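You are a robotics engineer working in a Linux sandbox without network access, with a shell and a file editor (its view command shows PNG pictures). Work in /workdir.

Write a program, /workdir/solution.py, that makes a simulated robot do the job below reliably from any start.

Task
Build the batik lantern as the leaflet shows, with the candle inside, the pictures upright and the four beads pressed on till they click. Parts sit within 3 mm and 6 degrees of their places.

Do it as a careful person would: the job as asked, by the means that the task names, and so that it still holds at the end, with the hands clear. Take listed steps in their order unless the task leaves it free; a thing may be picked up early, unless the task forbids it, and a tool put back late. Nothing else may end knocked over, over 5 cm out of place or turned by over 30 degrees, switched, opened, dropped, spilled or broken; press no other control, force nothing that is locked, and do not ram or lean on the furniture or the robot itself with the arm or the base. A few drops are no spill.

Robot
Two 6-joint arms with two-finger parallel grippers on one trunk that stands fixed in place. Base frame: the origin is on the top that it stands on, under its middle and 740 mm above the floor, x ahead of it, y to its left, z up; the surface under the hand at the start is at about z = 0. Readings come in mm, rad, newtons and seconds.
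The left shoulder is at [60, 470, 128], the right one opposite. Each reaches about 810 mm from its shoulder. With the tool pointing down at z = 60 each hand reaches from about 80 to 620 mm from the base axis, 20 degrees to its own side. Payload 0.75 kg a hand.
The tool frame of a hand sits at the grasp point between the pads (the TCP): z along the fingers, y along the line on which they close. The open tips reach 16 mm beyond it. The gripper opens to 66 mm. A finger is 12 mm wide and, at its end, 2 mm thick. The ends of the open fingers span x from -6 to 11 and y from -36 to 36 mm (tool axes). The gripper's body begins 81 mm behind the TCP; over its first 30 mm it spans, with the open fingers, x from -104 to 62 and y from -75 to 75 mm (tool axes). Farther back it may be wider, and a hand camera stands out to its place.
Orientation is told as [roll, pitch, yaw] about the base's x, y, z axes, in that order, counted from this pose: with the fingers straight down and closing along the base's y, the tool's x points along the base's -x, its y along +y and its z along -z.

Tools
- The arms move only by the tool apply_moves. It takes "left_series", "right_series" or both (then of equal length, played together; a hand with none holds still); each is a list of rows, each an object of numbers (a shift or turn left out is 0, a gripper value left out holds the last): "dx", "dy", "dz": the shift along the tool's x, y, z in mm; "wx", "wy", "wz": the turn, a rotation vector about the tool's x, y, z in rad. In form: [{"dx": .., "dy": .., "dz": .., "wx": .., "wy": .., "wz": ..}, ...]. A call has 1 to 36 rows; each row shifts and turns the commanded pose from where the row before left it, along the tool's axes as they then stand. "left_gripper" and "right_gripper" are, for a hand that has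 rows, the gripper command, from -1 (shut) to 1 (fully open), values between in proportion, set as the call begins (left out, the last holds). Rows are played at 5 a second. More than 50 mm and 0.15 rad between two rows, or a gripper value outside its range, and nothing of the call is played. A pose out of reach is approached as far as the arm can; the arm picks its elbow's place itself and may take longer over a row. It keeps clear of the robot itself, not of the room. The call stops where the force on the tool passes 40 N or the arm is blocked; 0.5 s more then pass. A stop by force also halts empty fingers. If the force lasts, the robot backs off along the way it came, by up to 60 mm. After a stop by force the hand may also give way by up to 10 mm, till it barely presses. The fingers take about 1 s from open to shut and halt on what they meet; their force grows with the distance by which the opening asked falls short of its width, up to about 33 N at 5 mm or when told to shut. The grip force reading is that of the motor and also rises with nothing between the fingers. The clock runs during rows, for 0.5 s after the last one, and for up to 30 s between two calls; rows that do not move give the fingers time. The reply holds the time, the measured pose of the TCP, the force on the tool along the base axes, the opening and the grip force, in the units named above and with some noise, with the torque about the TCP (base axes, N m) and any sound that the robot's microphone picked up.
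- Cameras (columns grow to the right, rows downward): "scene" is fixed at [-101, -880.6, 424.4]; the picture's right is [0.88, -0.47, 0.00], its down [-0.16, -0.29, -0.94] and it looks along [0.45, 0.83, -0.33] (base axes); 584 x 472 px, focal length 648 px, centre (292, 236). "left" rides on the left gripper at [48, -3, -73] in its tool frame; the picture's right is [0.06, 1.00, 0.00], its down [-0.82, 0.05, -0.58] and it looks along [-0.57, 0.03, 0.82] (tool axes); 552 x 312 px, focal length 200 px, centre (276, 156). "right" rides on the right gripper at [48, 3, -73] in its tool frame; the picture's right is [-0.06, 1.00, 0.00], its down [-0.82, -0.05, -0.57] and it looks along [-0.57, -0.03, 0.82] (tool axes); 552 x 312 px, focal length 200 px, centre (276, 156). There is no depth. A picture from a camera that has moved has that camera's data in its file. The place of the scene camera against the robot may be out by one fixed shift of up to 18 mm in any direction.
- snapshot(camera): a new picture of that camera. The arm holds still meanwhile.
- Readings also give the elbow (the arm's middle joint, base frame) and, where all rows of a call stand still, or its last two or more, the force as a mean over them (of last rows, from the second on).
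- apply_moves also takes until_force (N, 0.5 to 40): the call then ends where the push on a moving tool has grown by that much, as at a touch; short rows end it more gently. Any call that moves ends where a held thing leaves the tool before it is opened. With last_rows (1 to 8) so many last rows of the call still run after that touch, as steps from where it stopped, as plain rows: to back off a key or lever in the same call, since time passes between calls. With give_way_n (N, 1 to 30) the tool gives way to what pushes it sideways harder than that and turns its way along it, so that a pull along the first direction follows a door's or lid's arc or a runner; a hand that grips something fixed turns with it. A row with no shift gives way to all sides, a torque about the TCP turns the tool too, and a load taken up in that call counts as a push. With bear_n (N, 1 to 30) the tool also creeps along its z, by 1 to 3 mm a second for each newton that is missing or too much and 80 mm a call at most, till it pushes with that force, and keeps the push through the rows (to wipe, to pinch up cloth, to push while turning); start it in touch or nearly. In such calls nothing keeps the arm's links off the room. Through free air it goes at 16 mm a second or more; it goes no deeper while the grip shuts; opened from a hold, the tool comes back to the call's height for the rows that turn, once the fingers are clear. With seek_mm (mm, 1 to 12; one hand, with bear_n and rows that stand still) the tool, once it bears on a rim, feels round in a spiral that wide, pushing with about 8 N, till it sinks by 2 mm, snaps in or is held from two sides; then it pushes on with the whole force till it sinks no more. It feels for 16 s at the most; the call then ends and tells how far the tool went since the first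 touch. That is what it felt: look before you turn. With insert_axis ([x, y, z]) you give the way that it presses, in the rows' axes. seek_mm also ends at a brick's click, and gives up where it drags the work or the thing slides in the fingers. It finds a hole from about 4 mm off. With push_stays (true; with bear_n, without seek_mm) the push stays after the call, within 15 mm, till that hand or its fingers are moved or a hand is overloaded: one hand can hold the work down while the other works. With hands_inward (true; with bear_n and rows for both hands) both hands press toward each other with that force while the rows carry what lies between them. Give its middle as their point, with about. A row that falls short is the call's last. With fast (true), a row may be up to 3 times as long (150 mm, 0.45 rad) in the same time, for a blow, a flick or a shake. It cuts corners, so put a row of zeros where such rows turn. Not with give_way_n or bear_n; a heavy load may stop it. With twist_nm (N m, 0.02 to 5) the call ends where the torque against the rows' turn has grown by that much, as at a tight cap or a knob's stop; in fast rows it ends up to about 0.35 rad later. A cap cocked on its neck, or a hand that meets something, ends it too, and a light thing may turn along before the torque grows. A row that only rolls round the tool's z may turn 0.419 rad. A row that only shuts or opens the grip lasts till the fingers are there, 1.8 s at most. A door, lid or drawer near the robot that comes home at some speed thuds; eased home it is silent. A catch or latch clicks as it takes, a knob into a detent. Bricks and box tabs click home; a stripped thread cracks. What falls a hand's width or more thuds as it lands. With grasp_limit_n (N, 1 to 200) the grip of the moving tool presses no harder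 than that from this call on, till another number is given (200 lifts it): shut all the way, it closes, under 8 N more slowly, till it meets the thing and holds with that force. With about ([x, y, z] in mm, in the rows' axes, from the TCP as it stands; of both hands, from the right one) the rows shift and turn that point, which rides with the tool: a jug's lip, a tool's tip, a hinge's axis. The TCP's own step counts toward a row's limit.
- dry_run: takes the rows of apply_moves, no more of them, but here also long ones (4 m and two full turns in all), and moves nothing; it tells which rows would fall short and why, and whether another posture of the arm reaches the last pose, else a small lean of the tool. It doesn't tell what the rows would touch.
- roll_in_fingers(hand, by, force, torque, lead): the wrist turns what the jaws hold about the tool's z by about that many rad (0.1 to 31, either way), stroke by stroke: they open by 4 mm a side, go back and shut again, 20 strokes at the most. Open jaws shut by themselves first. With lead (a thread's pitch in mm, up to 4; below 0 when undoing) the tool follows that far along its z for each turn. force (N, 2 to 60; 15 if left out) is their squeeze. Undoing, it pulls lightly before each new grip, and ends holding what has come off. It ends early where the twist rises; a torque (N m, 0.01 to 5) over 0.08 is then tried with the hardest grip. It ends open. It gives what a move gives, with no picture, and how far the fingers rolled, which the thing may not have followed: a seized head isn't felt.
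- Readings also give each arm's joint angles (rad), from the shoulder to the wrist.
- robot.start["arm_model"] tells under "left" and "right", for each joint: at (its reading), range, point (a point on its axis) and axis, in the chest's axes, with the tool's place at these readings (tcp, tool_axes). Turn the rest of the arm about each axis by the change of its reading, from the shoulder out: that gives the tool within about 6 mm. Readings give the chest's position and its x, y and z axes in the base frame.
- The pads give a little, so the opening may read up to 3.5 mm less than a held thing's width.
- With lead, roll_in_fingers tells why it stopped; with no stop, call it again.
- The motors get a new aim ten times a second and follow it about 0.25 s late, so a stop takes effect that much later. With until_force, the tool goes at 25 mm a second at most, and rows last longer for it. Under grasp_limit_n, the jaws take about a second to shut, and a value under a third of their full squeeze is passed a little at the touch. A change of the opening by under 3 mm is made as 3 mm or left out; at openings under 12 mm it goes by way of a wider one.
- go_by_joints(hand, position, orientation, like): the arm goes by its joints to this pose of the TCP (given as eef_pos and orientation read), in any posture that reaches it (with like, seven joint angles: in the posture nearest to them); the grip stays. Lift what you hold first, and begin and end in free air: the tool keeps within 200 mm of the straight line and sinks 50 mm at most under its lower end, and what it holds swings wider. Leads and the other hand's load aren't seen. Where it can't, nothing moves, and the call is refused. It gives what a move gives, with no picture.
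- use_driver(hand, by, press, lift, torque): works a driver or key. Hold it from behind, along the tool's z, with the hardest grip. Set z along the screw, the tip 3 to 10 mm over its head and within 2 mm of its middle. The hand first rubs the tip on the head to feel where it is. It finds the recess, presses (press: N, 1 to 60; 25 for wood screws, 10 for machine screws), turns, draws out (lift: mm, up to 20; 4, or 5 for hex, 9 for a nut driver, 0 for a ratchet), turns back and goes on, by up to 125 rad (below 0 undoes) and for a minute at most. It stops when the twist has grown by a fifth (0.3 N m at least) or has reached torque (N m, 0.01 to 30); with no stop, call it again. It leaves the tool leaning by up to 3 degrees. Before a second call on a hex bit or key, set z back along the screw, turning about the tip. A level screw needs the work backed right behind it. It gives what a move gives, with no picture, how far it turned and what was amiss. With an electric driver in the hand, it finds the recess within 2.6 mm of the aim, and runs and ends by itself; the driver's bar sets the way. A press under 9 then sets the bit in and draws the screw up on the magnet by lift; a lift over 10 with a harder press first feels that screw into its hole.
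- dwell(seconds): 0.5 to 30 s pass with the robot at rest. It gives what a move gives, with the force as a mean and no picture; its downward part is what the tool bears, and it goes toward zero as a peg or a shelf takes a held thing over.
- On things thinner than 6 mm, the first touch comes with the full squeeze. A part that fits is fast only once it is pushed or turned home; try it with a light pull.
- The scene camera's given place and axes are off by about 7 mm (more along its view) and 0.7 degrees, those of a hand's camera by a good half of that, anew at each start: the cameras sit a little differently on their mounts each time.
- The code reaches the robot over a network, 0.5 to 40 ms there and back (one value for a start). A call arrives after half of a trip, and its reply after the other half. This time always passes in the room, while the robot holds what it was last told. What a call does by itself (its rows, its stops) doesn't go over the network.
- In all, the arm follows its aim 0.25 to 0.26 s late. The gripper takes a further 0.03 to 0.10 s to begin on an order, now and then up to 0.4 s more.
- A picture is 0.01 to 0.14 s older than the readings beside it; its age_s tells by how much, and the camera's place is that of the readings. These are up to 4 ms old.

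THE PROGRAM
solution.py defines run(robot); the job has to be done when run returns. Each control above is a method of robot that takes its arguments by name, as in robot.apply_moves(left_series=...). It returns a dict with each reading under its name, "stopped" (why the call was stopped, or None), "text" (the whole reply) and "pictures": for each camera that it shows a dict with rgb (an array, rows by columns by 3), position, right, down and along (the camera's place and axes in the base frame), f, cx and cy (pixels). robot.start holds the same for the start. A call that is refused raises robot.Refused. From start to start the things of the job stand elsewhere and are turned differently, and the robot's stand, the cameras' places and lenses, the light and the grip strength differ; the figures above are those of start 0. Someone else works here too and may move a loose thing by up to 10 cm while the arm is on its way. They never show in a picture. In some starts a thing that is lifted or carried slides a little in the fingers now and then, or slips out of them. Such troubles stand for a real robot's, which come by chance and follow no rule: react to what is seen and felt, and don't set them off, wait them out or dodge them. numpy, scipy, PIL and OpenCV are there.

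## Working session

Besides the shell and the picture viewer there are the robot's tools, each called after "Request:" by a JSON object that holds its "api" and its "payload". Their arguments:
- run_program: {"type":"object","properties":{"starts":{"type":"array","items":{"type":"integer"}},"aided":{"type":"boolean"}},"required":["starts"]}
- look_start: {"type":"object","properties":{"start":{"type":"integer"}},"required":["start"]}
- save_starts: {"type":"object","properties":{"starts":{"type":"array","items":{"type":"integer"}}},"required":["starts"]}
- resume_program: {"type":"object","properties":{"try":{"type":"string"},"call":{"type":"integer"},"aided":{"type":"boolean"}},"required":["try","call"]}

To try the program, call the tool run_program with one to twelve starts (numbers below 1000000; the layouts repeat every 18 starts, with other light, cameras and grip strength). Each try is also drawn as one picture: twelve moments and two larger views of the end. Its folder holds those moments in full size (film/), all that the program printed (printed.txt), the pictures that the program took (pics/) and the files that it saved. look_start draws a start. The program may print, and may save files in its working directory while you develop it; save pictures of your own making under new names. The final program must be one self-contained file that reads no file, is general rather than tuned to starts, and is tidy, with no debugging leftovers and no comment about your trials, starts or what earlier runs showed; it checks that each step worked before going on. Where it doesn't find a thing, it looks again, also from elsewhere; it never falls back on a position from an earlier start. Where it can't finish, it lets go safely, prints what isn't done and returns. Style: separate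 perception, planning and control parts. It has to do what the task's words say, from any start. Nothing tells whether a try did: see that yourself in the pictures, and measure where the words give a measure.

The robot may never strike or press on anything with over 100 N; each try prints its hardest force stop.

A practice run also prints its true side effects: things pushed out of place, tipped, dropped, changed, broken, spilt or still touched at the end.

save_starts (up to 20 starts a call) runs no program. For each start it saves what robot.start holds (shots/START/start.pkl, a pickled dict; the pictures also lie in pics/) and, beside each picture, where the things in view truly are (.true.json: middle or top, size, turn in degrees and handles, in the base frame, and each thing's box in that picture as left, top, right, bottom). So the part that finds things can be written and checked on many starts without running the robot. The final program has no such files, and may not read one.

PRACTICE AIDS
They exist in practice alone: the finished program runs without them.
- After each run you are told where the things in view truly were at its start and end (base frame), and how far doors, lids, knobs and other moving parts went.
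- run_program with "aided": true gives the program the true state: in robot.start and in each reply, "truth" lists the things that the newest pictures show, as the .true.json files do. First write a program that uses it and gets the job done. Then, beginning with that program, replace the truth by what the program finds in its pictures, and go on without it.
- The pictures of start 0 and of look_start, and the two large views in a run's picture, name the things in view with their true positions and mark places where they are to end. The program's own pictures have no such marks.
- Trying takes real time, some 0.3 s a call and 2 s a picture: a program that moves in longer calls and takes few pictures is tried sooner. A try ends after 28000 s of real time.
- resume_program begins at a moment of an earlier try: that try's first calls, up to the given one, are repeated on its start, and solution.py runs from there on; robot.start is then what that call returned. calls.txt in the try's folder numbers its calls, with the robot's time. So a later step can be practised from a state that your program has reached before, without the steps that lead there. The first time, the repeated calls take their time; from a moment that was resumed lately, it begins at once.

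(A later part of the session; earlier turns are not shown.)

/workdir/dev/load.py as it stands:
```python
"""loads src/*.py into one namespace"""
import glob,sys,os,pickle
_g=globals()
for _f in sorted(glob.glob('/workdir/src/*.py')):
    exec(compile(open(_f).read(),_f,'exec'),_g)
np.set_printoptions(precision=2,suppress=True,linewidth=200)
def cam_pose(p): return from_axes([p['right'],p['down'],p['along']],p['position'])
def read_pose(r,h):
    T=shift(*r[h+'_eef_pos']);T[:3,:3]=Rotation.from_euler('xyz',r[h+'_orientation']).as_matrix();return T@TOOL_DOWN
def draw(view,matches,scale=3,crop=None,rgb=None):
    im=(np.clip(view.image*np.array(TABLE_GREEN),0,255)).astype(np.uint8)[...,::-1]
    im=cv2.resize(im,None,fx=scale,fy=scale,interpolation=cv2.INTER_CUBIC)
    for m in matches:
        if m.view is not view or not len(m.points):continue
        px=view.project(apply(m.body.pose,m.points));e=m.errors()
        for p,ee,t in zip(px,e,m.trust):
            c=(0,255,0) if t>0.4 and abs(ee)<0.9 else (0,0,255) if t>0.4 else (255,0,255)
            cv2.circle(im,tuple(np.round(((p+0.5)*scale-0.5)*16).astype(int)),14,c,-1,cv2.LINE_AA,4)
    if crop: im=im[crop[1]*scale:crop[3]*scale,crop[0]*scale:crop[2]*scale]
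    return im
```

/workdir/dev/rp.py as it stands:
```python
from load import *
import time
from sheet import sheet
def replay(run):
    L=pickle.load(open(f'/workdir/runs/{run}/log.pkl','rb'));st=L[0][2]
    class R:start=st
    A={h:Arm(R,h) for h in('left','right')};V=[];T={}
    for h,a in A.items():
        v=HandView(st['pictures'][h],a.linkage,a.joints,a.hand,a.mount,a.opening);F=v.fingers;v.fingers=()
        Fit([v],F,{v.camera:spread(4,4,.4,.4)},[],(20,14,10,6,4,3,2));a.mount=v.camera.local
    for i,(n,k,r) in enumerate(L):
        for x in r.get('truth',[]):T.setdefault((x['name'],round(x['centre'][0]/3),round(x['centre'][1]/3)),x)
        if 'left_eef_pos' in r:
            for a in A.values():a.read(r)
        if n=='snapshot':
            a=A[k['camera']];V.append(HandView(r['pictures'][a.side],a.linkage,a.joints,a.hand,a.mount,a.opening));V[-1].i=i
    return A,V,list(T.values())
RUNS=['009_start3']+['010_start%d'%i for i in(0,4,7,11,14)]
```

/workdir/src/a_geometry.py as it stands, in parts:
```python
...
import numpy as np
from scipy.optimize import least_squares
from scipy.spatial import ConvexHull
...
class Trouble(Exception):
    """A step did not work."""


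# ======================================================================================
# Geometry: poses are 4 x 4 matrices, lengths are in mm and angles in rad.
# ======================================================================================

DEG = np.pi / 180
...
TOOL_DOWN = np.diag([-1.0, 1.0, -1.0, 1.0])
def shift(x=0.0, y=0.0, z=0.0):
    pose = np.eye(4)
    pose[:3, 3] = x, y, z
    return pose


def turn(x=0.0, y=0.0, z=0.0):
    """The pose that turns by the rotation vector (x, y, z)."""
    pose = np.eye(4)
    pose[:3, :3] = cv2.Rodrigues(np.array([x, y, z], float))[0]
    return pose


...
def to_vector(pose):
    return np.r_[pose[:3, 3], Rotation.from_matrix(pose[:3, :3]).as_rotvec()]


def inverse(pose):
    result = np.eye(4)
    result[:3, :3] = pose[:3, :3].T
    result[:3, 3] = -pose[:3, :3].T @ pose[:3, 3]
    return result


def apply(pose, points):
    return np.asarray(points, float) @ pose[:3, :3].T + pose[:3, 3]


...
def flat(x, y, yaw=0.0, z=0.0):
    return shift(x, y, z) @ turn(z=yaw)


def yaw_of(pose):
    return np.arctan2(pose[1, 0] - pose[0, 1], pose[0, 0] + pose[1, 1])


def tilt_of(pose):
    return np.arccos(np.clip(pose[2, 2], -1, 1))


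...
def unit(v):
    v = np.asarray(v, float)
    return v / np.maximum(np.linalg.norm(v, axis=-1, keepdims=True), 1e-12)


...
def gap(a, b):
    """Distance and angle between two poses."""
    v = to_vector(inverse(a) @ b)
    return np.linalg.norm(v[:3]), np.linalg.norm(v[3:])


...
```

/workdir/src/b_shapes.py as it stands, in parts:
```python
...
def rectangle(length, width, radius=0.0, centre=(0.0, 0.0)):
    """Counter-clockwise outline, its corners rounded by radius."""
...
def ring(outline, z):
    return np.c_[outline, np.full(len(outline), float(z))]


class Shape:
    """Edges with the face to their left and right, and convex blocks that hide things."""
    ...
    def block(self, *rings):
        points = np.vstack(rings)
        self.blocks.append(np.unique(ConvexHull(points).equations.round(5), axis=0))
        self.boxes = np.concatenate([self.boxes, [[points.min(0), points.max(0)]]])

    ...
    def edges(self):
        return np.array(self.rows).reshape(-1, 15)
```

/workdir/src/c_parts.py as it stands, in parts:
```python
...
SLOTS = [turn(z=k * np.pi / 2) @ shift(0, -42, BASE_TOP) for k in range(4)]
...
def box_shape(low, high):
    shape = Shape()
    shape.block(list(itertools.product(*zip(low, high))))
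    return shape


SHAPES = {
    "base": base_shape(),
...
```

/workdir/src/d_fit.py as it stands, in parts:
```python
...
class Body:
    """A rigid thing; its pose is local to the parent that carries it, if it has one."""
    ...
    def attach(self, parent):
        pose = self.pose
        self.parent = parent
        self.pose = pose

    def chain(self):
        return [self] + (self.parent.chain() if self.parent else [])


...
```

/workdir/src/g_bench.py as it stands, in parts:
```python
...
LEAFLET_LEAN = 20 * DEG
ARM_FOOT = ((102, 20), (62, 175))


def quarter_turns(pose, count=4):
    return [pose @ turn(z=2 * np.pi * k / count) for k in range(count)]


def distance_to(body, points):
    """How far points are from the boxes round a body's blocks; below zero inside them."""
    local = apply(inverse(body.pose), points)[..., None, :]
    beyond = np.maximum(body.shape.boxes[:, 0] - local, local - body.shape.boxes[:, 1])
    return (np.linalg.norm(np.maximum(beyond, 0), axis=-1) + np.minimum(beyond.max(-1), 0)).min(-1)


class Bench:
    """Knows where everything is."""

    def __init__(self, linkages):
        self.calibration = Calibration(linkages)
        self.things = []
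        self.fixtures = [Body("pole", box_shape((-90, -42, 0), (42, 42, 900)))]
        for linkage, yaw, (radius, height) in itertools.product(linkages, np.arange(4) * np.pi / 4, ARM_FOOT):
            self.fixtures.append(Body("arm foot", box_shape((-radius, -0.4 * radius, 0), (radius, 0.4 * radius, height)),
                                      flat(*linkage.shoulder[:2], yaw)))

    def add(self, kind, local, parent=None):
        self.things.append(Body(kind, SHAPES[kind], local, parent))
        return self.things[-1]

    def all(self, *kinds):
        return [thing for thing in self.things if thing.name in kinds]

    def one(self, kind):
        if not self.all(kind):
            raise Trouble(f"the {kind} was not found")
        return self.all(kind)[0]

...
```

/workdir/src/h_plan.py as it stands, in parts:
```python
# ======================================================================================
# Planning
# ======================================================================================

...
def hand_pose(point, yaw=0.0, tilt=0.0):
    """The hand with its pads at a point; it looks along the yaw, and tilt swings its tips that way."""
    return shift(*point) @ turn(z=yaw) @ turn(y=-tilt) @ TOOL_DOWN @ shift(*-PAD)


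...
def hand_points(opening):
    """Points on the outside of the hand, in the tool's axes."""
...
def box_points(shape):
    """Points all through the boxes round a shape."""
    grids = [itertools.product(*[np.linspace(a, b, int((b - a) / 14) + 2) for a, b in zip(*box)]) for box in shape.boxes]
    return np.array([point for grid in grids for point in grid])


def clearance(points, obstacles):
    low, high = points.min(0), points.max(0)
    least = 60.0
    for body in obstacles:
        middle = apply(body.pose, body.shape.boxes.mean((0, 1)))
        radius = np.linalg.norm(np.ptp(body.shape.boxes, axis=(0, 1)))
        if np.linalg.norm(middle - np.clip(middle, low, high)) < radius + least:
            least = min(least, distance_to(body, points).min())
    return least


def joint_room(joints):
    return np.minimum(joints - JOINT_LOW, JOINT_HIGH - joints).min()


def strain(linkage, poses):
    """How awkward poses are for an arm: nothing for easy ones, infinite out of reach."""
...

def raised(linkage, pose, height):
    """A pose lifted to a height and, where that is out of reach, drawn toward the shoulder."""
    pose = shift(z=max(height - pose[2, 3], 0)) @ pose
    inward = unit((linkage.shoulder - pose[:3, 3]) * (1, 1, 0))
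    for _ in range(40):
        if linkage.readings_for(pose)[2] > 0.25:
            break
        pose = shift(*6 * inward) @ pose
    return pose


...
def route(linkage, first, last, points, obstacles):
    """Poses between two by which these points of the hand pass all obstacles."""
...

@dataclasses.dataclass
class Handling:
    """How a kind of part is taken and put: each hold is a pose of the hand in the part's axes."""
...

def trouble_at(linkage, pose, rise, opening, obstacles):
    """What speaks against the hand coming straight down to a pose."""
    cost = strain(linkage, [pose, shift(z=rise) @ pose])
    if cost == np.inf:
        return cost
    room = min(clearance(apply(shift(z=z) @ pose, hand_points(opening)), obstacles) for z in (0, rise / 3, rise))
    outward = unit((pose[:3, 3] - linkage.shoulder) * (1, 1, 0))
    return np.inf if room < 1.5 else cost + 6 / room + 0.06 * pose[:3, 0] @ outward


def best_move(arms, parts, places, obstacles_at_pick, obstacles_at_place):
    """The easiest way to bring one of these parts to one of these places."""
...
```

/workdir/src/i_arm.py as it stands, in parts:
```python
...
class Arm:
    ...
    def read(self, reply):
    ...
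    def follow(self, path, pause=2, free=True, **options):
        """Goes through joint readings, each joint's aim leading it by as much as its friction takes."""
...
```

```bash
cd /workdir && python - <<'E'
import pickle,re,collections
for run in('023_start1','024_start1','025_start1'):
    L=pickle.load(open(f'runs/{run}/log.pkl','rb'));C=collections.Counter()
    for i,(n,k,r) in enumerate(L):
        for key in r:
            if not key.startswith(('left','right')):C[key]+=1
        for l in r.get('text','').split('\n'):
            if not re.match(r'(left|right|clock|chest|truth)',l) and n!='snapshot' and i: C[re.sub(r'[\d.]+','#',l)[:150]]+=1
    print(run,dict(C))
print(L[-8][2]['text'][:1500])
for i,(n,k,r) in enumerate(L):
    b=[t for t in r.get('truth',[]) if 'bead' in t['name'] and t['centre'][2]>50]
    if n=='snapshot':print(i,[(t['centre'],t['foot_top_z'],t['tilt']) for t in b])
E
tail -30 runs/025_start1/calls.txt | cut -c1-200
```

```text
023_start1 {'stopped': 35, 'text': 35, 'clock': 29, 'chest position': 29, 'chest axes': 29, 'taken': 7, 'truth': 35, 'pictures': 35, 'arm_model': 1}
024_start1 {'stopped': 53, 'text': 53, 'clock': 43, 'chest position': 43, 'chest axes': 43, 'taken': 11, 'truth': 53, 'pictures': 53, 'arm_model': 1, 'heard': 1, 'heard: thud': 1}
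025_start1 {'stopped': 85, 'text': 85, 'clock': 62, 'chest position': 62, 'chest axes': 62, 'taken': 24, 'truth': 85, 'pictures': 85, 'arm_model': 1, 'heard': 1, 'heard: snap': 1, 'stops so far': 4, 'stopped in row 5 (left hand)': 1, 'stops so far: #, the hardest at # N': 4, 'stopped in row # (left hand): the force on the tool passed its limit at # N (the readings are from after the stop); the commanded pose is now the meas': 1}
clock: 720.7
left_eef_pos: [226.0, 18.9, 164.5]
left_orientation: [-0.028, -0.065, -1.55]
left_contact_force: [-0.2, -1.6, 30.0]
left_mean force: [0.57, -2.06, 30.35]
left_ft_torque: [0.36, 0.0, -0.01]
left_opening: 0.0
left_grasp_force: 25.5
left_joint angles: [1.199, 0.398, 0.0, 1.232, 0.047, 1.461, -0.358]
left_elbow: [121.9, 310.9, 382.1]
right_eef_pos: [261.4, -458.9, 294.8]
right_orientation: [-0.023, 0.002, 1.615]
right_contact_force: [0.8, 0.2, 0.1]
right_mean force: [0.22, 0.13, 0.0]
right_ft_torque: [0.0, 0.0, 0.01]
right_opening: 38.0
right_grasp_force: 0.0
right_joint angles: [0.058, -0.506, 0.0, 1.824, -0.003, 1.801, -1.559]
right_elbow: [-33.1, -475.0, 419.0]
left joints allow a turn about the tool's z of: [2.618, -3.316]
chest position: [0.2, 0.1, 128.0]
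chest axes: [[1.0, 0.0, 0.0002], [0.0, 1.0, 0.0], [-0.0002, 0.0, 1.0]]
1 [([230.0, 25.0, 155.0], [145.0, 164.0], 2)]
3 [([228.0, 23.0, 151.0], [142.0, 160.0], 1)]
5 [([229.0, 24.0, 152.0], [143.0, 161.0], 0)]
7 [([227.0, 22.0, 154.0], [145.0, 163.0], 0)]
9 [([227.0, 23.0, 153.0], [144.0, 162.0], 1)]
13 [([227.0, 23.0, 155.0], [146.0, 164.0], 0)]
16 [([227.0, 22.0, 153.0], [144.0, 162.0], 0)]
18 [([226.0, 21.0, 156.0], [147.0, 165.0], 1)]
20 [([226.0, 24.0, 153.0], [144.0, 162.0], 0)]
22 [([226.0, 24.0, 153.0], [144.0, 162.0], 0)]
24 [([226.0, 23.0, 153.0], [144.0, 162.0], 0)]
26 [([227.0, 22.0, 155.0], [146.0, 164.0], 0)]
32 [([227.0, 22.0, 155.0], [146.0, 164.0], 0)]
37 [([228.0, 21.0, 156.0], [147.0, 165.0], 0)]
39 [([228.0, 22.0, 154.0], [145.0, 163.0], 0)]
41 [([228.0, 23.0, 153.0], [144.0, 162.0], 0)]
43 [([227.0, 24.0, 153.0], [144.0, 162.0], 0)]
45 [([228.0, 22.0, 155.0], [146.0, 164.0], 0)]
47 [([226.0, 23.0, 153.0], [144.0, 162.0], 0)]
58 [([228.0, 22.0, 139.0], [130.0, 148.0], 0)]
61 [([228.0, 22.0, 139.0], [130.0, 148.0], 0)]
80 [([229.0, 17.0, 138.0], [128.0, 147.0], 2)]
84 [([227.0, 21.0, 138.0], [129.0, 147.0], 0)]
454 693.9 s apply_moves
455 695.6 s apply_moves
456 697.0 s apply_moves
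457 697.0 s snapshot
458 699.5 s apply_moves
459 700.7 s apply_moves
460 700.7 s snapshot
461 702.1 s apply_moves
462 703.3 s apply_moves
463 704.4 s apply_moves
464 705.5 s apply_moves
465 706.6 s apply_moves
466 707.8 s apply_moves
467 708.9 s apply_moves
468 710.0 s apply_moves
469 711.2 s apply_moves
470 712.3 s apply_moves
471 713.6 s apply_moves
472 715.0 s apply_moves
473 716.3 s apply_moves
474 717.6 s apply_moves
475 719.1 s apply_moves
476 720.7 s apply_moves
477 722.2 s apply_moves
478 723.8 s apply_moves
479 723.8 s snapshot
480 725.2 s apply_moves
481 726.5 s apply_moves
482 728.4 s apply_moves
483 728.4 s snapshot
```

```bash
cd /workdir && python - <<'E'
import pickle,re,collections
for run in('024_start1','025_start1'):
    L=pickle.load(open(f'runs/{run}/log.pkl','rb'))
    for i,(n,k,r) in enumerate(L):
        if 'heard' in r:print(run,i,repr(r['heard']),r['left_mean force'],r['left_eef_pos'],r['left_opening'])
print([(i,L[i][2].get('left_mean force')) for i in range(64,79)])
E
grep -l . runs/*/log.pkl | head -30; python - <<'E'
import pickle,glob
for f in sorted(glob.glob('/workdir/runs/*/log.pkl')):
    try:L=pickle.load(open(f,'rb'))
    except Exception as e:print(f,e);continue
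    print(f.split('/')[-2],[(i,x[2]['heard']) for i,x in enumerate(L) if isinstance(x,tuple) and len(x)>2 and isinstance(x[2],dict) and 'heard' in x[2]])
E
```

```text
024_start1 17 'thud' [1.41, -3.46, 0.73] [221.9, 19.0, 162.5] 35.8
025_start1 68 'snap' [2.08, -5.79, 10.39] [224.9, 19.9, 164.6] 0.0
[(64, [2.21, -7.02, 0.93]), (65, [-2.32, 5.67, -2.05]), (66, [-0.23, 0.46, 1.19]), (67, [0.34, -1.79, 1.59]), (68, [2.08, -5.79, 10.39]), (69, [2.02, -6.49, 13.65]), (70, [2.28, -5.56, 16.33]), (71, [1.85, -4.45, 18.09]), (72, [1.69, -4.84, 20.16]), (73, [1.71, -4.72, 21.8]), (74, [-0.19, 0.09, 20.56]), (75, [0.2, -1.56, 24.77]), (76, [1.44, -4.34, 28.95]), (77, [0.57, -2.06, 30.35]), (78, [1.19, -1.18, 33.23])]
runs/003_start2/log.pkl
runs/004_start2/log.pkl
runs/005_start9/log.pkl
runs/007_start17/log.pkl
runs/008_start17/log.pkl
runs/009_start3/log.pkl
runs/010_start0/log.pkl
runs/010_start11/log.pkl
runs/010_start14/log.pkl
runs/010_start4/log.pkl
runs/010_start7/log.pkl
runs/011_start1/log.pkl
runs/012_start1/log.pkl
runs/013_start1/log.pkl
runs/014_start1/log.pkl
runs/015_start1/log.pkl
runs/016_start1/log.pkl
runs/018_start1/log.pkl
runs/019_start1/log.pkl
runs/020_start1/log.pkl
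runs/021_start1/log.pkl
runs/022_start1/log.pkl
runs/023_start1/log.pkl
runs/024_start1/log.pkl
runs/025_start1/log.pkl
003_start2 []
004_start2 []
005_start9 []
007_start17 []
008_start17 []
009_start3 []
010_start0 []
010_start11 []
010_start14 []
010_start4 []
010_start7 []
011_start1 []
012_start1 []
013_start1 []
014_start1 []
015_start1 []
016_start1 []
018_start1 []
019_start1 []
020_start1 []
021_start1 []
022_start1 []
023_start1 []
024_start1 [(17, 'thud')]
025_start1 [(68, 'snap')]
```

```bash
cd /workdir && df -h . | tail -1; du -sh runs; ls runs/025_start1/pics | head -8; cat dev/t14.py; python - <<'E'
import pickle
L=pickle.load(open('runs/025_start1/log.pkl','rb'))
print([i for i,x in enumerate(L) if x[0]=='snapshot'][:4]);r=L[1][2];print({k:(v if k not in('pictures','truth','text') else '..') for k,v in r.items()});print({k:v for k,v in r['pictures']['left'].items() if k!='rgb'})
E
```

```text
/dev/vda        252G  2.4G   79G   3% /
757M	runs
444_left.json
444_left.png
445_left.json
445_left.png
447_left.json
447_left.png
449_left.json
449_left.png
from rp import *
NM={'lantern base':'base','lantern roof':'roof','grooved post':'post','corner bead':'bead','battery candle':'candle'}
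def compare(B,T):
    o=[]
    for t in T:
        k=NM.get(t['name'],t['name']);c=B.all(k) if k!='leaflet' else [f for f in B.fixtures if f.name==k]
        if not c:o.append(k+' MISSING');continue
        b=min(c,key=lambda b:np.linalg.norm(b.place[:2]-t['centre'][:2]));d=b.place[:2]-t['centre'][:2]
        if k=='leaflet':d=d+96*heading(yaw_of(b.pose))[:2]
        per={'post':360,'base':90,'roof':90,'leaflet':90}.get(k,180)
        o.append('%s %.0f,%.0f'%(k,*d)+('' if k in('bead','candle') else ' %.0f°'%wrap(yaw_of(b.pose)/DEG-t['yaw'],per)))
    return '; '.join(o)
if __name__=='__main__':
  for run in sys.argv[1:] or RUNS:
    A,V,T=replay(run);t=time.time()
    B=Bench([a.linkage for a in A.values()]);B.survey(V)
    S=B.calibration.sightings;mf=np.array([s.misfit() for s in S])
    print(run,round(time.time()-t),len(S),np.median(mf).round(2),np.sort(mf)[-3:],[sum(s.body is b for s in S) for b in B.all('candle','bead')]);print('  ',compare(B,T))
[1, 3, 5, 7]
{'stopped': None, 'text': '..', 'taken': '', 'truth': '..', 'pictures': '..'}
{'position': array([226.7,  73.9, 239.8]), 'right': array([ 0.9968,  0.0628, -0.0486]), 'down': array([ 0.0794, -0.7816,  0.6187]), 'along': array([ 0.0009, -0.6207, -0.7841]), 'f': 200.1, 'cx': 276.0, 'cy': 156.0, 'age_s': 0.104}
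```

```bash
cd /workdir && python - <<'E'
s=open('src/h_plan.py').read()
s=s[:s.index('@dataclasses.dataclass\nclass Handling')].rstrip()+'\n'
s=s.replace("# Planning\n","# Planning, part 1: where a hand can be, and its ways\n")
s=s.replace('''def raised(linkage''','''def trouble_at(linkage, pose, rise, opening, obstacles):
    """What speaks against the hand coming straight down to a pose."""
    cost = strain(linkage, [shift(z=rise) @ pose, pose])
    if cost == np.inf:
        return cost
    room = clearance(np.vstack([apply(shift(z=z) @ pose, hand_points(opening)) for z in (0, rise / 3, rise)]), obstacles)
    outward = unit((pose[:3, 3] - linkage.shoulder) * (1, 1, 0))
    return np.inf if room < 1.5 else cost + 6 / room + 0.06 * pose[:3, 0] @ outward


def raised(linkage''')
open('src/h_plan.py','w').write(s)
s=open('src/a_geometry.py').read()
s=s.replace("from scipy.optimize import least_squares","from scipy.optimize import linear_sum_assignment")
s=s.replace('''    """A step did not work."""
''','''    """A step did not work."""


class Lost(Trouble):
    """A thing is not where it was."""
''')
open('src/a_geometry.py','w').write(s)
E
grep -n least_squares src/*.py dev/*.py | head -4
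cat > src/h_steps.py <<'E'

# ======================================================================================
# Planning, part 2: which hand takes what, how, and where the lantern is built
# ======================================================================================

# The leaflet's steps after the base: each kind of part with its places on the base, in order.
STEPS = {
    "candle": [shift(z=FLOOR)],
    "post": SOCKETS,
    "flower pane": SLOTS[0::2],
    "fish pane": SLOTS[1::2],
    "roof": [shift(z=FLOOR + POST_SHOULDER)],
    "bead": [shift(*corner, FLOOR + POST_SHOULDER + ROOF_PLATE) for corner in CORNERS],
}
LANTERN = box_shape((-62, -62, 0), (62, 62, 147))
APPROACH = 26.0
AWKWARD = 2.0


@dataclasses.dataclass
class Handling:
    """How a kind of part is taken and put."""
    holds: list         # poses of the hand in the part's axes
    turns: int          # by how many equal turns the part maps onto itself
    width: float        # between the fingers
    opening: float      # of the fingers as they come and go
    above: float        # how far the fingers must rise to be clear of it
    rim: float          # how far above its place it enters
    feet: np.ndarray    # the points of it that have to meet their holes


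def holds(points, yaws, tilts):
    return [hand_pose(point, yaw * DEG, tilt * DEG) for point in points for yaw in yaws for tilt in tilts]


MIDDLE = np.zeros((1, 3))
PANE_HANDLING = Handling(holds([(0, 0, PANE_HEIGHT - 5.5)], [0], [6, 12]), 2, 4, 20, 12,
                         POST_SHOULDER + FLOOR - BASE_TOP, ring(rectangle(PANE_WIDTH, 0), 0))
HANDLING = {
    "base": Handling(holds([(0, 41, 14), (0, -41, 14)], [0], [0, 12, 24]), 4, 43, 56, 10, 0, MIDDLE),
    "candle": Handling(holds([(0, 0, 22)], [0], [0, 12, 24, 34]), 16, 38, 54, 33, BASE_TOP - FLOOR, MIDDLE),
    "post": Handling(holds([(0, 0, 80)], [0, 90, 180, 270], [0, 8, 15]), 1, 20, 34, 58, BASE_TOP - FLOOR,
                     ring(rectangle(14, 14), 0)),
    "flower pane": PANE_HANDLING,
    "fish pane": PANE_HANDLING,
    "roof": Handling(holds([(0, 0, 36)], [0, 22, 45, 68], [0, 10, 20]), 4, 20, 38, 14, POST_LENGTH - POST_SHOULDER,
                     ring(CORNERS, 0)),
    "bead": Handling(holds([(0, 0, 11.5)], [0], [0, 12, 24, 34]), 16, 20, 36, 13,
                     POST_LENGTH - POST_SHOULDER - ROOF_PLATE, MIDDLE),
}


@dataclasses.dataclass
class Move:
    """A way to bring a part from the pose in which it stands to a place."""
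    cost: float
    arm: object
    part: Body
    hold: np.ndarray
    pose: np.ndarray
    place: np.ndarray


def cost_of(move):
    return np.inf if move is None else move.cost


def reaches_for(arm, handling, pose, rise, obstacles):
    """For each hold, the least trouble in coming to a pose or an equal one, and that pose."""
    poses = quarter_turns(pose, handling.turns)
    costs = np.array([[trouble_at(arm.linkage, equal @ hold, rise + APPROACH, handling.opening, obstacles)
                       + 0.25 * tilt_of(hold @ TOOL_DOWN) for equal in poses] for hold in handling.holds])
    return costs.min(1), [poses[k] for k in costs.argmin(1)]


def pair_up(table):
    """Gives places to parts so that all the moves cost least; the moves come in the places' order."""
    costs = np.minimum([[cost_of(move) for move in row] for row in table], 1e3)
    return [table[place][part] for place, part in zip(*linear_sum_assignment(costs))]


class Planner:
    def __init__(self, arms, bench):
        self.arms, self.bench = arms, bench

    def obstacles(self, *spared):
        return [body for body in self.bench.things + self.bench.fixtures if not set(body.chain()) & set(spared)]

    def picks(self, part, more=()):
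        """How well each arm that can do so takes a part, by each hold."""
        handling = HANDLING[part.name]
        ways = {arm: reaches_for(arm, handling, part.pose, handling.above, [*self.obstacles(part), *more])
                for arm in self.arms}
        return {arm: way for arm, way in ways.items() if way[0].min() < np.inf}

    def table(self, picks, places, obstacles):
        """For each place and each part, the best move or None."""
        handling = HANDLING[next(iter(picks)).name]
        arms = {arm for ways in picks.values() for arm in ways}
        table = []
        for place in places:
            puts = {arm: reaches_for(arm, handling, place, handling.rim, obstacles) for arm in arms}
            table.append([min((Move(cost, arm, part, handling.holds[k], poses[k], puts[arm][1][k])
                               for arm, (costs, poses) in ways.items()
                               for k, cost in enumerate(costs + puts[arm][0]) if cost < np.inf),
                              key=cost_of, default=None) for part, ways in picks.items()])
        return table

    def next_move(self, parts, places):
        """The move to the first of these places, chosen so that the other parts can follow."""
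        moves = pair_up(self.table({part: self.picks(part) for part in parts}, places, self.obstacles(*parts)))
        if moves[0] is None:
            raise Trouble(f"no hand can bring the {parts[0].name} to its place")
        return moves[0]

    def stations(self):
        """Places for the base at which both racks' parts can be put in, the best first."""
        base = self.bench.one("base")
        loose = self.bench.all("roof", "candle", "bead")
        fixed = self.obstacles(base, *loose)
        kinds = ("post", "flower pane", "fish pane")
        picks = {kind: {part: self.picks(part) for part in self.bench.all(kind)} for kind in kinds}
        middle = np.mean([arm.linkage.shoulder for arm in self.arms], axis=0)
        grid = itertools.product(middle[0] + np.arange(95, 210, 15), middle[1] + np.arange(-70, 21, 10), range(0, 90, 10))
        rated = []
        for pose in [base.pose] + [flat(x, y, yaw * DEG) for x, y, yaw in grid]:
            room = clearance(apply(pose, box_points(LANTERN)), fixed)
            if room < 8:
                continue
            cost = 10 / room + 0.4 * (len(rated) > 0 or gap(pose, base.pose)[0] > 0)
            cost += 0.15 * sum(distance_to(Body("lantern", LANTERN, pose), part.place) < 70 for part in loose)
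            limit = min((best for best, _ in rated), default=np.inf) + 1
            for kind in kinds:
                if cost < limit and picks[kind]:
                    table = self.table(picks[kind], [pose @ place for place in STEPS[kind]], fixed)
                    cost += sum(map(cost_of, pair_up(table)))
            if cost < limit:
                rated.append((cost, pose))
        return [pose for _, pose in sorted(rated, key=lambda entry: entry[0])]

    def in_the_way(self, part, station):
        """Whether a loose part lies where the lantern will stand, or too near it to be taken then."""
        lantern = Body("lantern", LANTERN, station)
        room = clearance(apply(part.pose, box_points(part.shape)), [lantern])
        if room < 14 or part.name == "candle" or room >= 60:
            return room < 14
        return min((costs.min() for costs, _ in self.picks(part, [lantern]).values()), default=np.inf) > AWKWARD

    def move_aside(self, part, station):
        """The move that brings a part to a free spot near by, or None."""
        obstacles = self.obstacles(part) + [Body("lantern", LANTERN, station)]
        picks = {part: self.picks(part)}
        spots = [flat(x, y, yaw_of(part.pose)) for x in range(90, 460, 25) for y in range(-375, 376, 25)]
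        best = None
        for spot in sorted(spots, key=lambda spot: gap(spot, part.pose)[0]) if picks[part] else []:
            points = apply(spot, box_points(part.shape))
            if clearance(points, obstacles) > 22 and distance_to(obstacles[-1], spot[:3, 3]) > 100:
                move = self.table(picks, [spot], obstacles)[0][0]
                best = min(best, move, key=cost_of)
                if cost_of(best) < min(costs.min() for costs, _ in picks[part].values()) + 0.35:
                    break
        return best
E
cat > dev/sim.py <<'E'
"""offline: layouts from truth"""
from load import *
import json,time
NM={'lantern base':'base','lantern roof':'roof','grooved post':'post','corner bead':'bead','battery candle':'candle'}
def V(T):
    v=to_vector(T);return np.r_[v[:3],v[3:]/DEG].round(0)
def world(s):
    T={}
    for c in ['scene','left','right']:
        for t in json.load(open(f'/workdir/shots/{s}/pics/000_{c}.true.json'))['things']:T[(t['name'],tuple(t['centre']))]=t
    class R:start=pickle.load(open(f'/workdir/shots/{s}/start.pkl','rb'))
    arms=[Arm(R,h) for h in('left','right')];B=Bench([a.linkage for a in arms])
    P=lambda t:flat(*t['centre'][:2],t['yaw']*DEG,t['foot_top_z'][0])
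    for t in T.values():
        k=NM.get(t['name'],t['name'])
        if k in SHAPES and 'rack' not in k:B.add(k,P(t))
    po=B.all('post');d=max((a.place-b.place for a in po for b in po),key=np.linalg.norm)
    r=B.add('post rack',flat(*np.mean([p.place for p in po],0)[:2],np.arctan2(d[1],d[0])))
    for p in po:p.attach(r)
    pa=B.all('flower pane','fish pane');r=B.add('pane rack',flat(*np.mean([p.place for p in pa],0)[:2],yaw_of(pa[0].pose)))
    for p in pa:p.attach(r)
    xs=max(max(t['centre'][0]+(70 if 'lantern' in t['name'] else 20) for t in T.values() if abs(t['centre'][1])<260 and t['name']!='leaflet')+5,500)
    B.fixtures.append(Body("leaflet", box_shape((0, -215, 0), (100, 215, 285)), flat(xs,0) @ turn(y=LEAFLET_LEAN)))
    return arms,B
E
cat > dev/t20.py <<'E'
from sim import *
for s in map(int,sys.argv[1:]):
    arms,B=world(s);P=Planner(arms,B);t=time.time();S=P.stations();print(s,round(time.time()-t),len(S),[V(x)[[0,1,5]].tolist() for x in S[:5]],[len(B.all(k)) for k in STEPS],flush=True)
E
cd dev && (timeout 500 python t20.py 1 4 & timeout 500 python t20.py 11 5; wait)
```

```text
dev/t6.py:35:        r=least_squares(lambda x:model(x,mode)[0],np.zeros(40),loss='soft_l1',x_scale=np.r_[1,1,0.01,[1]*3,[0.01]*34],max_nfev=15)
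11 145 139 [[200.0, -20.0, 10.0], [215.0, -40.0, 50.0], [230.0, -20.0, 30.0], [185.0, -30.0, 0.0], [215.0, -20.0, 30.0]] [1, 4, 2, 2, 1, 4]
1 150 149 [[230.0, -50.0, 10.0], [215.0, -50.0, 0.0], [215.0, -40.0, 0.0], [200.0, -50.0, 0.0], [230.0, -40.0, 0.0]] [1, 4, 2, 2, 1, 4]
5 39 11 [[170.0, -30.0, 0.0], [185.0, -40.0, 60.0], [170.0, -20.0, 0.0], [170.0, -50.0, 70.0], [170.0, -40.0, 80.0]] [1, 4, 2, 2, 1, 3]
4 249 191 [[215.0, -30.0, 10.0], [215.0, -30.0, 20.0], [230.0, -30.0, 20.0], [200.0, -50.0, 0.0], [200.0, -40.0, 10.0]] [1, 4, 2, 2, 1, 4]
```

```bash
cd /workdir && python - <<'E'
s=open('src/b_shapes.py').read()
s=s.replace('''        return np.array(self.rows).reshape(-1, 15)
''','''        return np.array(self.rows).reshape(-1, 15)

    @functools.cached_property
    def radius(self):
        """Of a ball round the origin that holds all blocks."""
        return np.linalg.norm(np.abs(self.boxes).max((0, 1)))
''')
open('src/b_shapes.py','w').write(s)
s=open('src/h_plan.py').read()
a=s.index('def clearance');b=s.index('def joint_room')
s=s[:a]+'''def clearance(points, obstacles, least=60.0):
    """How near points come to any of the obstacles, if that is less than least."""
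    places = np.array([body.place for body in obstacles]).reshape(-1, 3)
    distances = np.linalg.norm(places - np.clip(places, points.min(0), points.max(0)), axis=1)
    for body, distance in zip(obstacles, distances):
        if distance < body.shape.radius + least:
            least = min(least, distance_to(body, points).min())
    return least


'''+s[b:]
s=s.replace("for z in (0, rise / 3, rise)]), obstacles)","for z in (0, rise / 3, rise)]), obstacles, 30)")
open('src/h_plan.py','w').write(s)
s=open('src/g_bench.py').read()
a=s.index("    local = apply(inverse(body.pose), points)[..., None, :]");b=s.index("class Bench")
s=s[:a]+'''    local = apply(inverse(body.pose), points)
    distances = []
    for low, high in body.shape.boxes:
        x, y, z = np.maximum(low - local, local - high).T
        deepest = np.maximum(np.maximum(x, y), z)
        distances.append(np.where(deepest < 0, deepest, np.sqrt(sum(np.maximum(k, 0) ** 2 for k in (x, y, z)))))
    return np.min(distances, axis=0)


'''+s[b:]
s=s.replace('''ARM_FOOT = ((102, 20), (62, 175))
''','')
a=s.index("        for linkage, yaw, (radius");b=s.index("    def add(")
s=s[:a]+'''        self.fixtures += [Body("arm foot", FOOT, flat(*linkage.shoulder[:2], yaw))
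                          for linkage in linkages for yaw in (0, np.pi / 4)]

'''+s[b:]
open('src/g_bench.py','w').write(s)
s=open('src/c_parts.py').read()
s=s.replace('''SHAPES = {''','''def foot_shape():
    """An arm's round foot is covered by two of these, one of them turned by 45 degrees."""
    shape = Shape()
    for (radius, height), sides in itertools.product([(102, 20), (62, 175)], [(2, 0.8), (0.8, 2)]):
        outline = radius * rectangle(*sides)
        shape.block(ring(outline, 0), ring(outline, height))
    return shape


SHAPES = {''')
s+="FOOT = foot_shape()\n"
open('src/c_parts.py','w').write(s)
s=open('src/h_steps.py').read()
a=s.index("    def stations(self)");b=s.index("    def in_the_way")
s=s[:a]+'''    def station(self):
        """The place for the base at which both racks' parts are most easily put in."""
        base = self.bench.one("base")
        loose = [part for part in self.bench.all("roof", "candle", "bead") if self.picks(part)]
        fixed = self.obstacles(base, *loose)
        picks = {kind: {part: self.picks(part) for part in self.bench.all(kind)}
                 for kind in ("flower pane", "fish pane", "post")}
        floors = {kind: sum(least_cost(ways) + 0.15 for ways in picks[kind].values()) for kind in picks}
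        carry = {base: self.picks(base)}
        middle = np.mean([arm.linkage.shoulder for arm in self.arms], axis=0)
        grid = itertools.product((140, 125, 155, 110, 170, 95, 190), (-35, -22, -48, -10, -62, 5), range(0, 90, 15))
        best, least = None, np.inf
        for pose in [flat(middle[0] + x, middle[1] + y, yaw * DEG) for x, y, yaw in grid] + [None]:
            cost = sum(floors.values()) + CARRYING * (pose is not None)
            station = base.pose if pose is None else pose
            room = clearance(apply(station, box_points(LANTERN)), fixed)
            cost += 10 / room if room > 8 else np.inf
            cost += CARRYING / 2 * sum(distance_to(Body("lantern", LANTERN, station), part.place) < 70 for part in loose)
            for kind in picks:
                if cost < least and picks[kind]:
                    table = self.table(picks[kind], [station @ place for place in STEPS[kind]], fixed)
                    cost += sum(map(cost_of, pair_up(table))) - floors[kind]
            if cost < least and (pose is None or self.table(carry, [station], fixed)[0][0]):
                best, least = station, cost
        if best is None:
            raise Trouble("there is no place at which both hands can work on the lantern")
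        return best

'''+s[b:]
s=s.replace('''def reaches_for''','''def least_cost(picks):
    return min((costs.min() for costs, _ in picks.values()), default=np.inf)


def reaches_for''')
s=s.replace("min((costs.min() for costs, _ in self.picks(part, [lantern]).values()), default=np.inf) > AWKWARD","least_cost(self.picks(part, [lantern])) > AWKWARD")
s=s.replace("min(costs.min() for costs, _ in picks[part].values()) + 0.35","least_cost(picks[part]) + 0.45")
s=s.replace("AWKWARD = 2.0\n","AWKWARD = 2.0\nCARRYING = 0.4\n")
open('src/h_steps.py','w').write(s)
E
cat > dev/t20.py <<'E'
from sim import *
import load
def tryroute(P,arm,a,b,op,held=None,hold=None):
    pts=hand_points(op)
    if held:pts=np.vstack([pts,apply(inverse(hold),box_points(held.shape))])
    try:return str(len(route(arm.linkage,a,b,pts,P.obstacles(held))))
    except Trouble:return 'X'
def do(P,mv,parent,rim,at):
    arm,part=mv.arm,mv.part;H=HANDLING[part.name];part.pose=mv.pose;o=''
    for k in P.arms:
        if k is not arm:
            R=hand_pose((270,k.sign*440,280),-k.sign*90*DEG)
            if gap(at[k],R)[0]>1:o+='p'+tryroute(P,k,at[k],R,36);at[k]=R
    A=shift(z=H.above+APPROACH)@mv.pose@mv.hold
    o+=tryroute(P,arm,at[arm],A,H.opening)
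    o+=tryroute(P,arm,shift(z=32)@mv.pose@mv.hold,shift(z=rim+APPROACH)@mv.place@mv.hold,H.width,part,mv.hold)
    part.parent=parent;part.pose=mv.place;at[arm]=shift(z=H.above+20)@mv.place@mv.hold
    return '%s%s %.1f t%.0f r%s'%(part.name[:2],arm.side[0].upper(),mv.cost,tilt_of(mv.hold@TOOL_DOWN)/DEG,o)
for s in map(int,sys.argv[1:]):
    arms,B=world(s);P=Planner(arms,B);t=time.time();base=B.one('base');at={a:hand_pose((270,a.sign*440,280),-a.sign*90*DEG) for a in arms};o=[]
    try:
        S=P.station();o.append('%ds %s'%(time.time()-t,V(S)[[0,1,5]]))
        for p in B.all('roof','candle','bead'):
            if P.in_the_way(p,S):
                mv=P.move_aside(p,S)
                o.append('aside '+(do(P,mv,None,0,at)+str(V(mv.place)[:2]) if mv else p.name+' NONE'))
        if gap(S,base.pose)[0]>0:o.append(do(P,P.next_move([base],[S]),None,0,at))
        base.local=max(quarter_turns(base.local),key=lambda p:np.linalg.norm((p@SLOTS[0])[:2,3]-B.one('post rack').place[:2]))
        for k,places in STEPS.items():
            for i in range(len(B.all(k))):
                o.append(do(P,P.next_move([p for p in B.all(k) if p.parent is not base],[base.pose@l for l in places[i:]]),base,HANDLING[k].rim,at))
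    except Trouble as e:o.append('TROUBLE '+str(e))
    print(s,'%ds'%(time.time()-t),' | '.join(o),flush=True)
E
cd dev && export OMP_NUM_THREADS=1 OPENBLAS_NUM_THREADS=1; (timeout 550 python t20.py 1 4 0 2 3 & timeout 550 python t20.py 11 5 6 7 8; wait)
```

```text
1 26s 13s [200. -48.   0.] | baL 0.3 t0 r20 | caL 1.1 t0 r22 | poL 0.5 t8 r22 | poL 0.5 t15 r02 | poL 0.3 t0 r00 | poL 0.3 t0 r02 | flR 0.4 t6 rp002 | flR 0.5 t6 r22 | fiR 0.4 t6 r22 | fiR 0.4 t6 r22 | roR 0.3 t0 r33 | beR 0.9 t0 r22 | beR 1.4 t24 r22 | beL 1.3 t0 rp002 | beL 0.9 t0 r22
11 40s 15s [215. -22.  30.] | aside roL 0.4 t10 r00[390.  25.] | aside beL 1.0 t34 r22[415. 175.] | baR 0.3 t0 rp000 | caL 3.5 t34 rp003 | poL 0.5 t8 r22 | poL 0.5 t0 r02 | poL 0.3 t0 r02 | poL 0.4 t0 r00 | flR 0.4 t6 rp002 | flR 0.5 t12 r02 | fiR 0.5 t12 r02 | fiR 0.4 t6 r22 | roL 0.4 t10 rp202 | beL 1.2 t12 r22 | beL 1.1 t12 r22 | beL 0.9 t0 r20 | beL 1.2 t0 r03
5 13s 3s [170. -22.   0.] | aside roL 0.4 t0 r00[140. 150.] | baL 0.5 t0 r02 | caR 1.5 t0 rp002 | poL 0.4 t0 rp202 | poL 0.4 t8 r00 | poL 0.4 t0 r02 | poL 0.4 t0 r02 | flR 0.5 t6 rp002 | flR 1.1 t12 r22 | fiR 0.4 t6 r22 | fiR 0.7 t6 r22 | roL 0.3 t0 rp002 | beL 1.1 t12 r00 | beL 1.1 t12 r22 | beL 0.9 t0 r20
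4 32s 19s [215. -35.  15.] | aside roR 0.3 t0 r00[ 340. -175.] | baL 0.4 t0 rp003 | caR 1.6 t12 rp202 | poL 0.3 t0 rp002 | poL 0.6 t8 r02 | poL 0.4 t8 r20 | poL 0.3 t0 r00 | flR 0.5 t6 rp002 | flR 0.4 t6 r22 | fiR 0.5 t6 r22 | fiR 0.5 t12 r02 | roR 0.3 t0 r22 | beL 0.9 t0 rp002 | beR 1.0 t0 rp002 | beL 1.3 t24 rp002 | beL 0.9 t0 r22
6 28s 12s [200. -48.   0.] | aside beL 0.5 t0 r20[215. 125.] | aside beR 0.3 t0 rp200[365. -50.] | baL 0.3 t0 rp000 | caR 1.1 t0 rp202 | poL 0.5 t8 rp002 | poL 0.5 t15 r02 | poL 0.3 t0 r00 | poL 0.3 t0 r02 | flR 0.4 t6 rp002 | flR 0.5 t6 r22 | fiR 0.4 t6 r22 | fiR 0.4 t6 r22 | roR 0.3 t0 r22 | beR 0.9 t0 r22 | beR 1.0 t0 r22 | beL 0.9 t0 rp003 | beL 0.9 t0 r22
0 32s 12s [215. -35.  15.] | aside caL 0.5 t0 r03[ 90. 100.] | baL 0.3 t0 r00 | caL 1.3 t0 r33 | poL 0.5 t8 r22 | poL 0.5 t8 r02 | poL 0.3 t0 r00 | poL 0.3 t0 r02 | flR 0.4 t6 rp002 | flR 0.5 t12 r22 | fiR 0.4 t6 r22 | fiR 0.4 t6 r22 | roR 0.4 t0 r22 | beL 1.3 t12 rp002 | beL 1.3 t24 r22 | beL 0.9 t0 r22 | beL 1.0 t0 r33
2 22s 9s [200. -48.   0.] | aside roR 0.3 t0 r00[365. -50.] | baR 0.3 t0 r20 | poL 0.5 t8 rp002 | poL 0.5 t15 r02 | poL 0.3 t0 r00 | poL 0.3 t0 r00 | flR 0.4 t6 rp002 | flR 0.5 t6 r22 | fiR 0.4 t6 r22 | fiR 0.4 t6 r22 | roR 0.3 t0 r22 | beR 1.4 t12 r22 | beR 1.3 t24 r22 | beL 0.9 t0 rp002 | beL 0.9 t0 r22
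7 35s 21s [200. -48.   0.] | aside beL 0.5 t12 r20[215. 125.] | aside beL 0.3 t0 r03[140. 125.] | baR 0.3 t0 rp002 | caL 1.1 t0 rp000 | poL 0.5 t8 r22 | poL 0.5 t15 r02 | poL 0.3 t0 r00 | poL 0.3 t0 r02 | flR 0.5 t6 rp002 | flR 0.5 t6 r22 | fiR 0.4 t6 r22 | fiR 0.4 t6 r22 | roR 0.3 t0 r22 | beR 1.1 t12 r22 | beL 1.6 t24 rp002 | beL 0.9 t0 r22 | beL 0.9 t0 r22
3 26s 14s [215. -35.  15.] | aside beL 0.3 t0 r02[215. 150.] | baR 0.3 t0 rp000 | caL 1.1 t0 rp000 | poL 0.3 t0 r22 | poL 0.6 t8 r22 | poL 0.4 t8 r20 | poL 0.3 t0 r00 | flR 0.4 t6 rp002 | flR 0.4 t6 r22 | fiR 0.4 t6 r22 | fiR 1.2 t12 r22 | roR 0.3 t0 r22 | beL 0.9 t0 rp002 | beL 1.3 t12 r22 | beL 1.4 t24 r22 | beL 0.9 t0 r20
8 25s 13s [215. -35.  15.] | aside beL 0.7 t34 r03[ 90. 100.] | baR 0.3 t0 rp000 | caL 1.4 t0 rp002 | poL 0.3 t0 r22 | poL 0.6 t8 r02 | poL 0.4 t8 r00 | poL 0.3 t0 r00 | flR 0.5 t6 rp002 | flR 0.4 t6 r22 | fiR 0.5 t6 r22 | fiR 0.6 t12 r22 | roR 0.3 t0 r22 | beL 0.9 t0 rp003 | beR 1.2 t0 rp0XX | beL 0.9 t0 rp002
```

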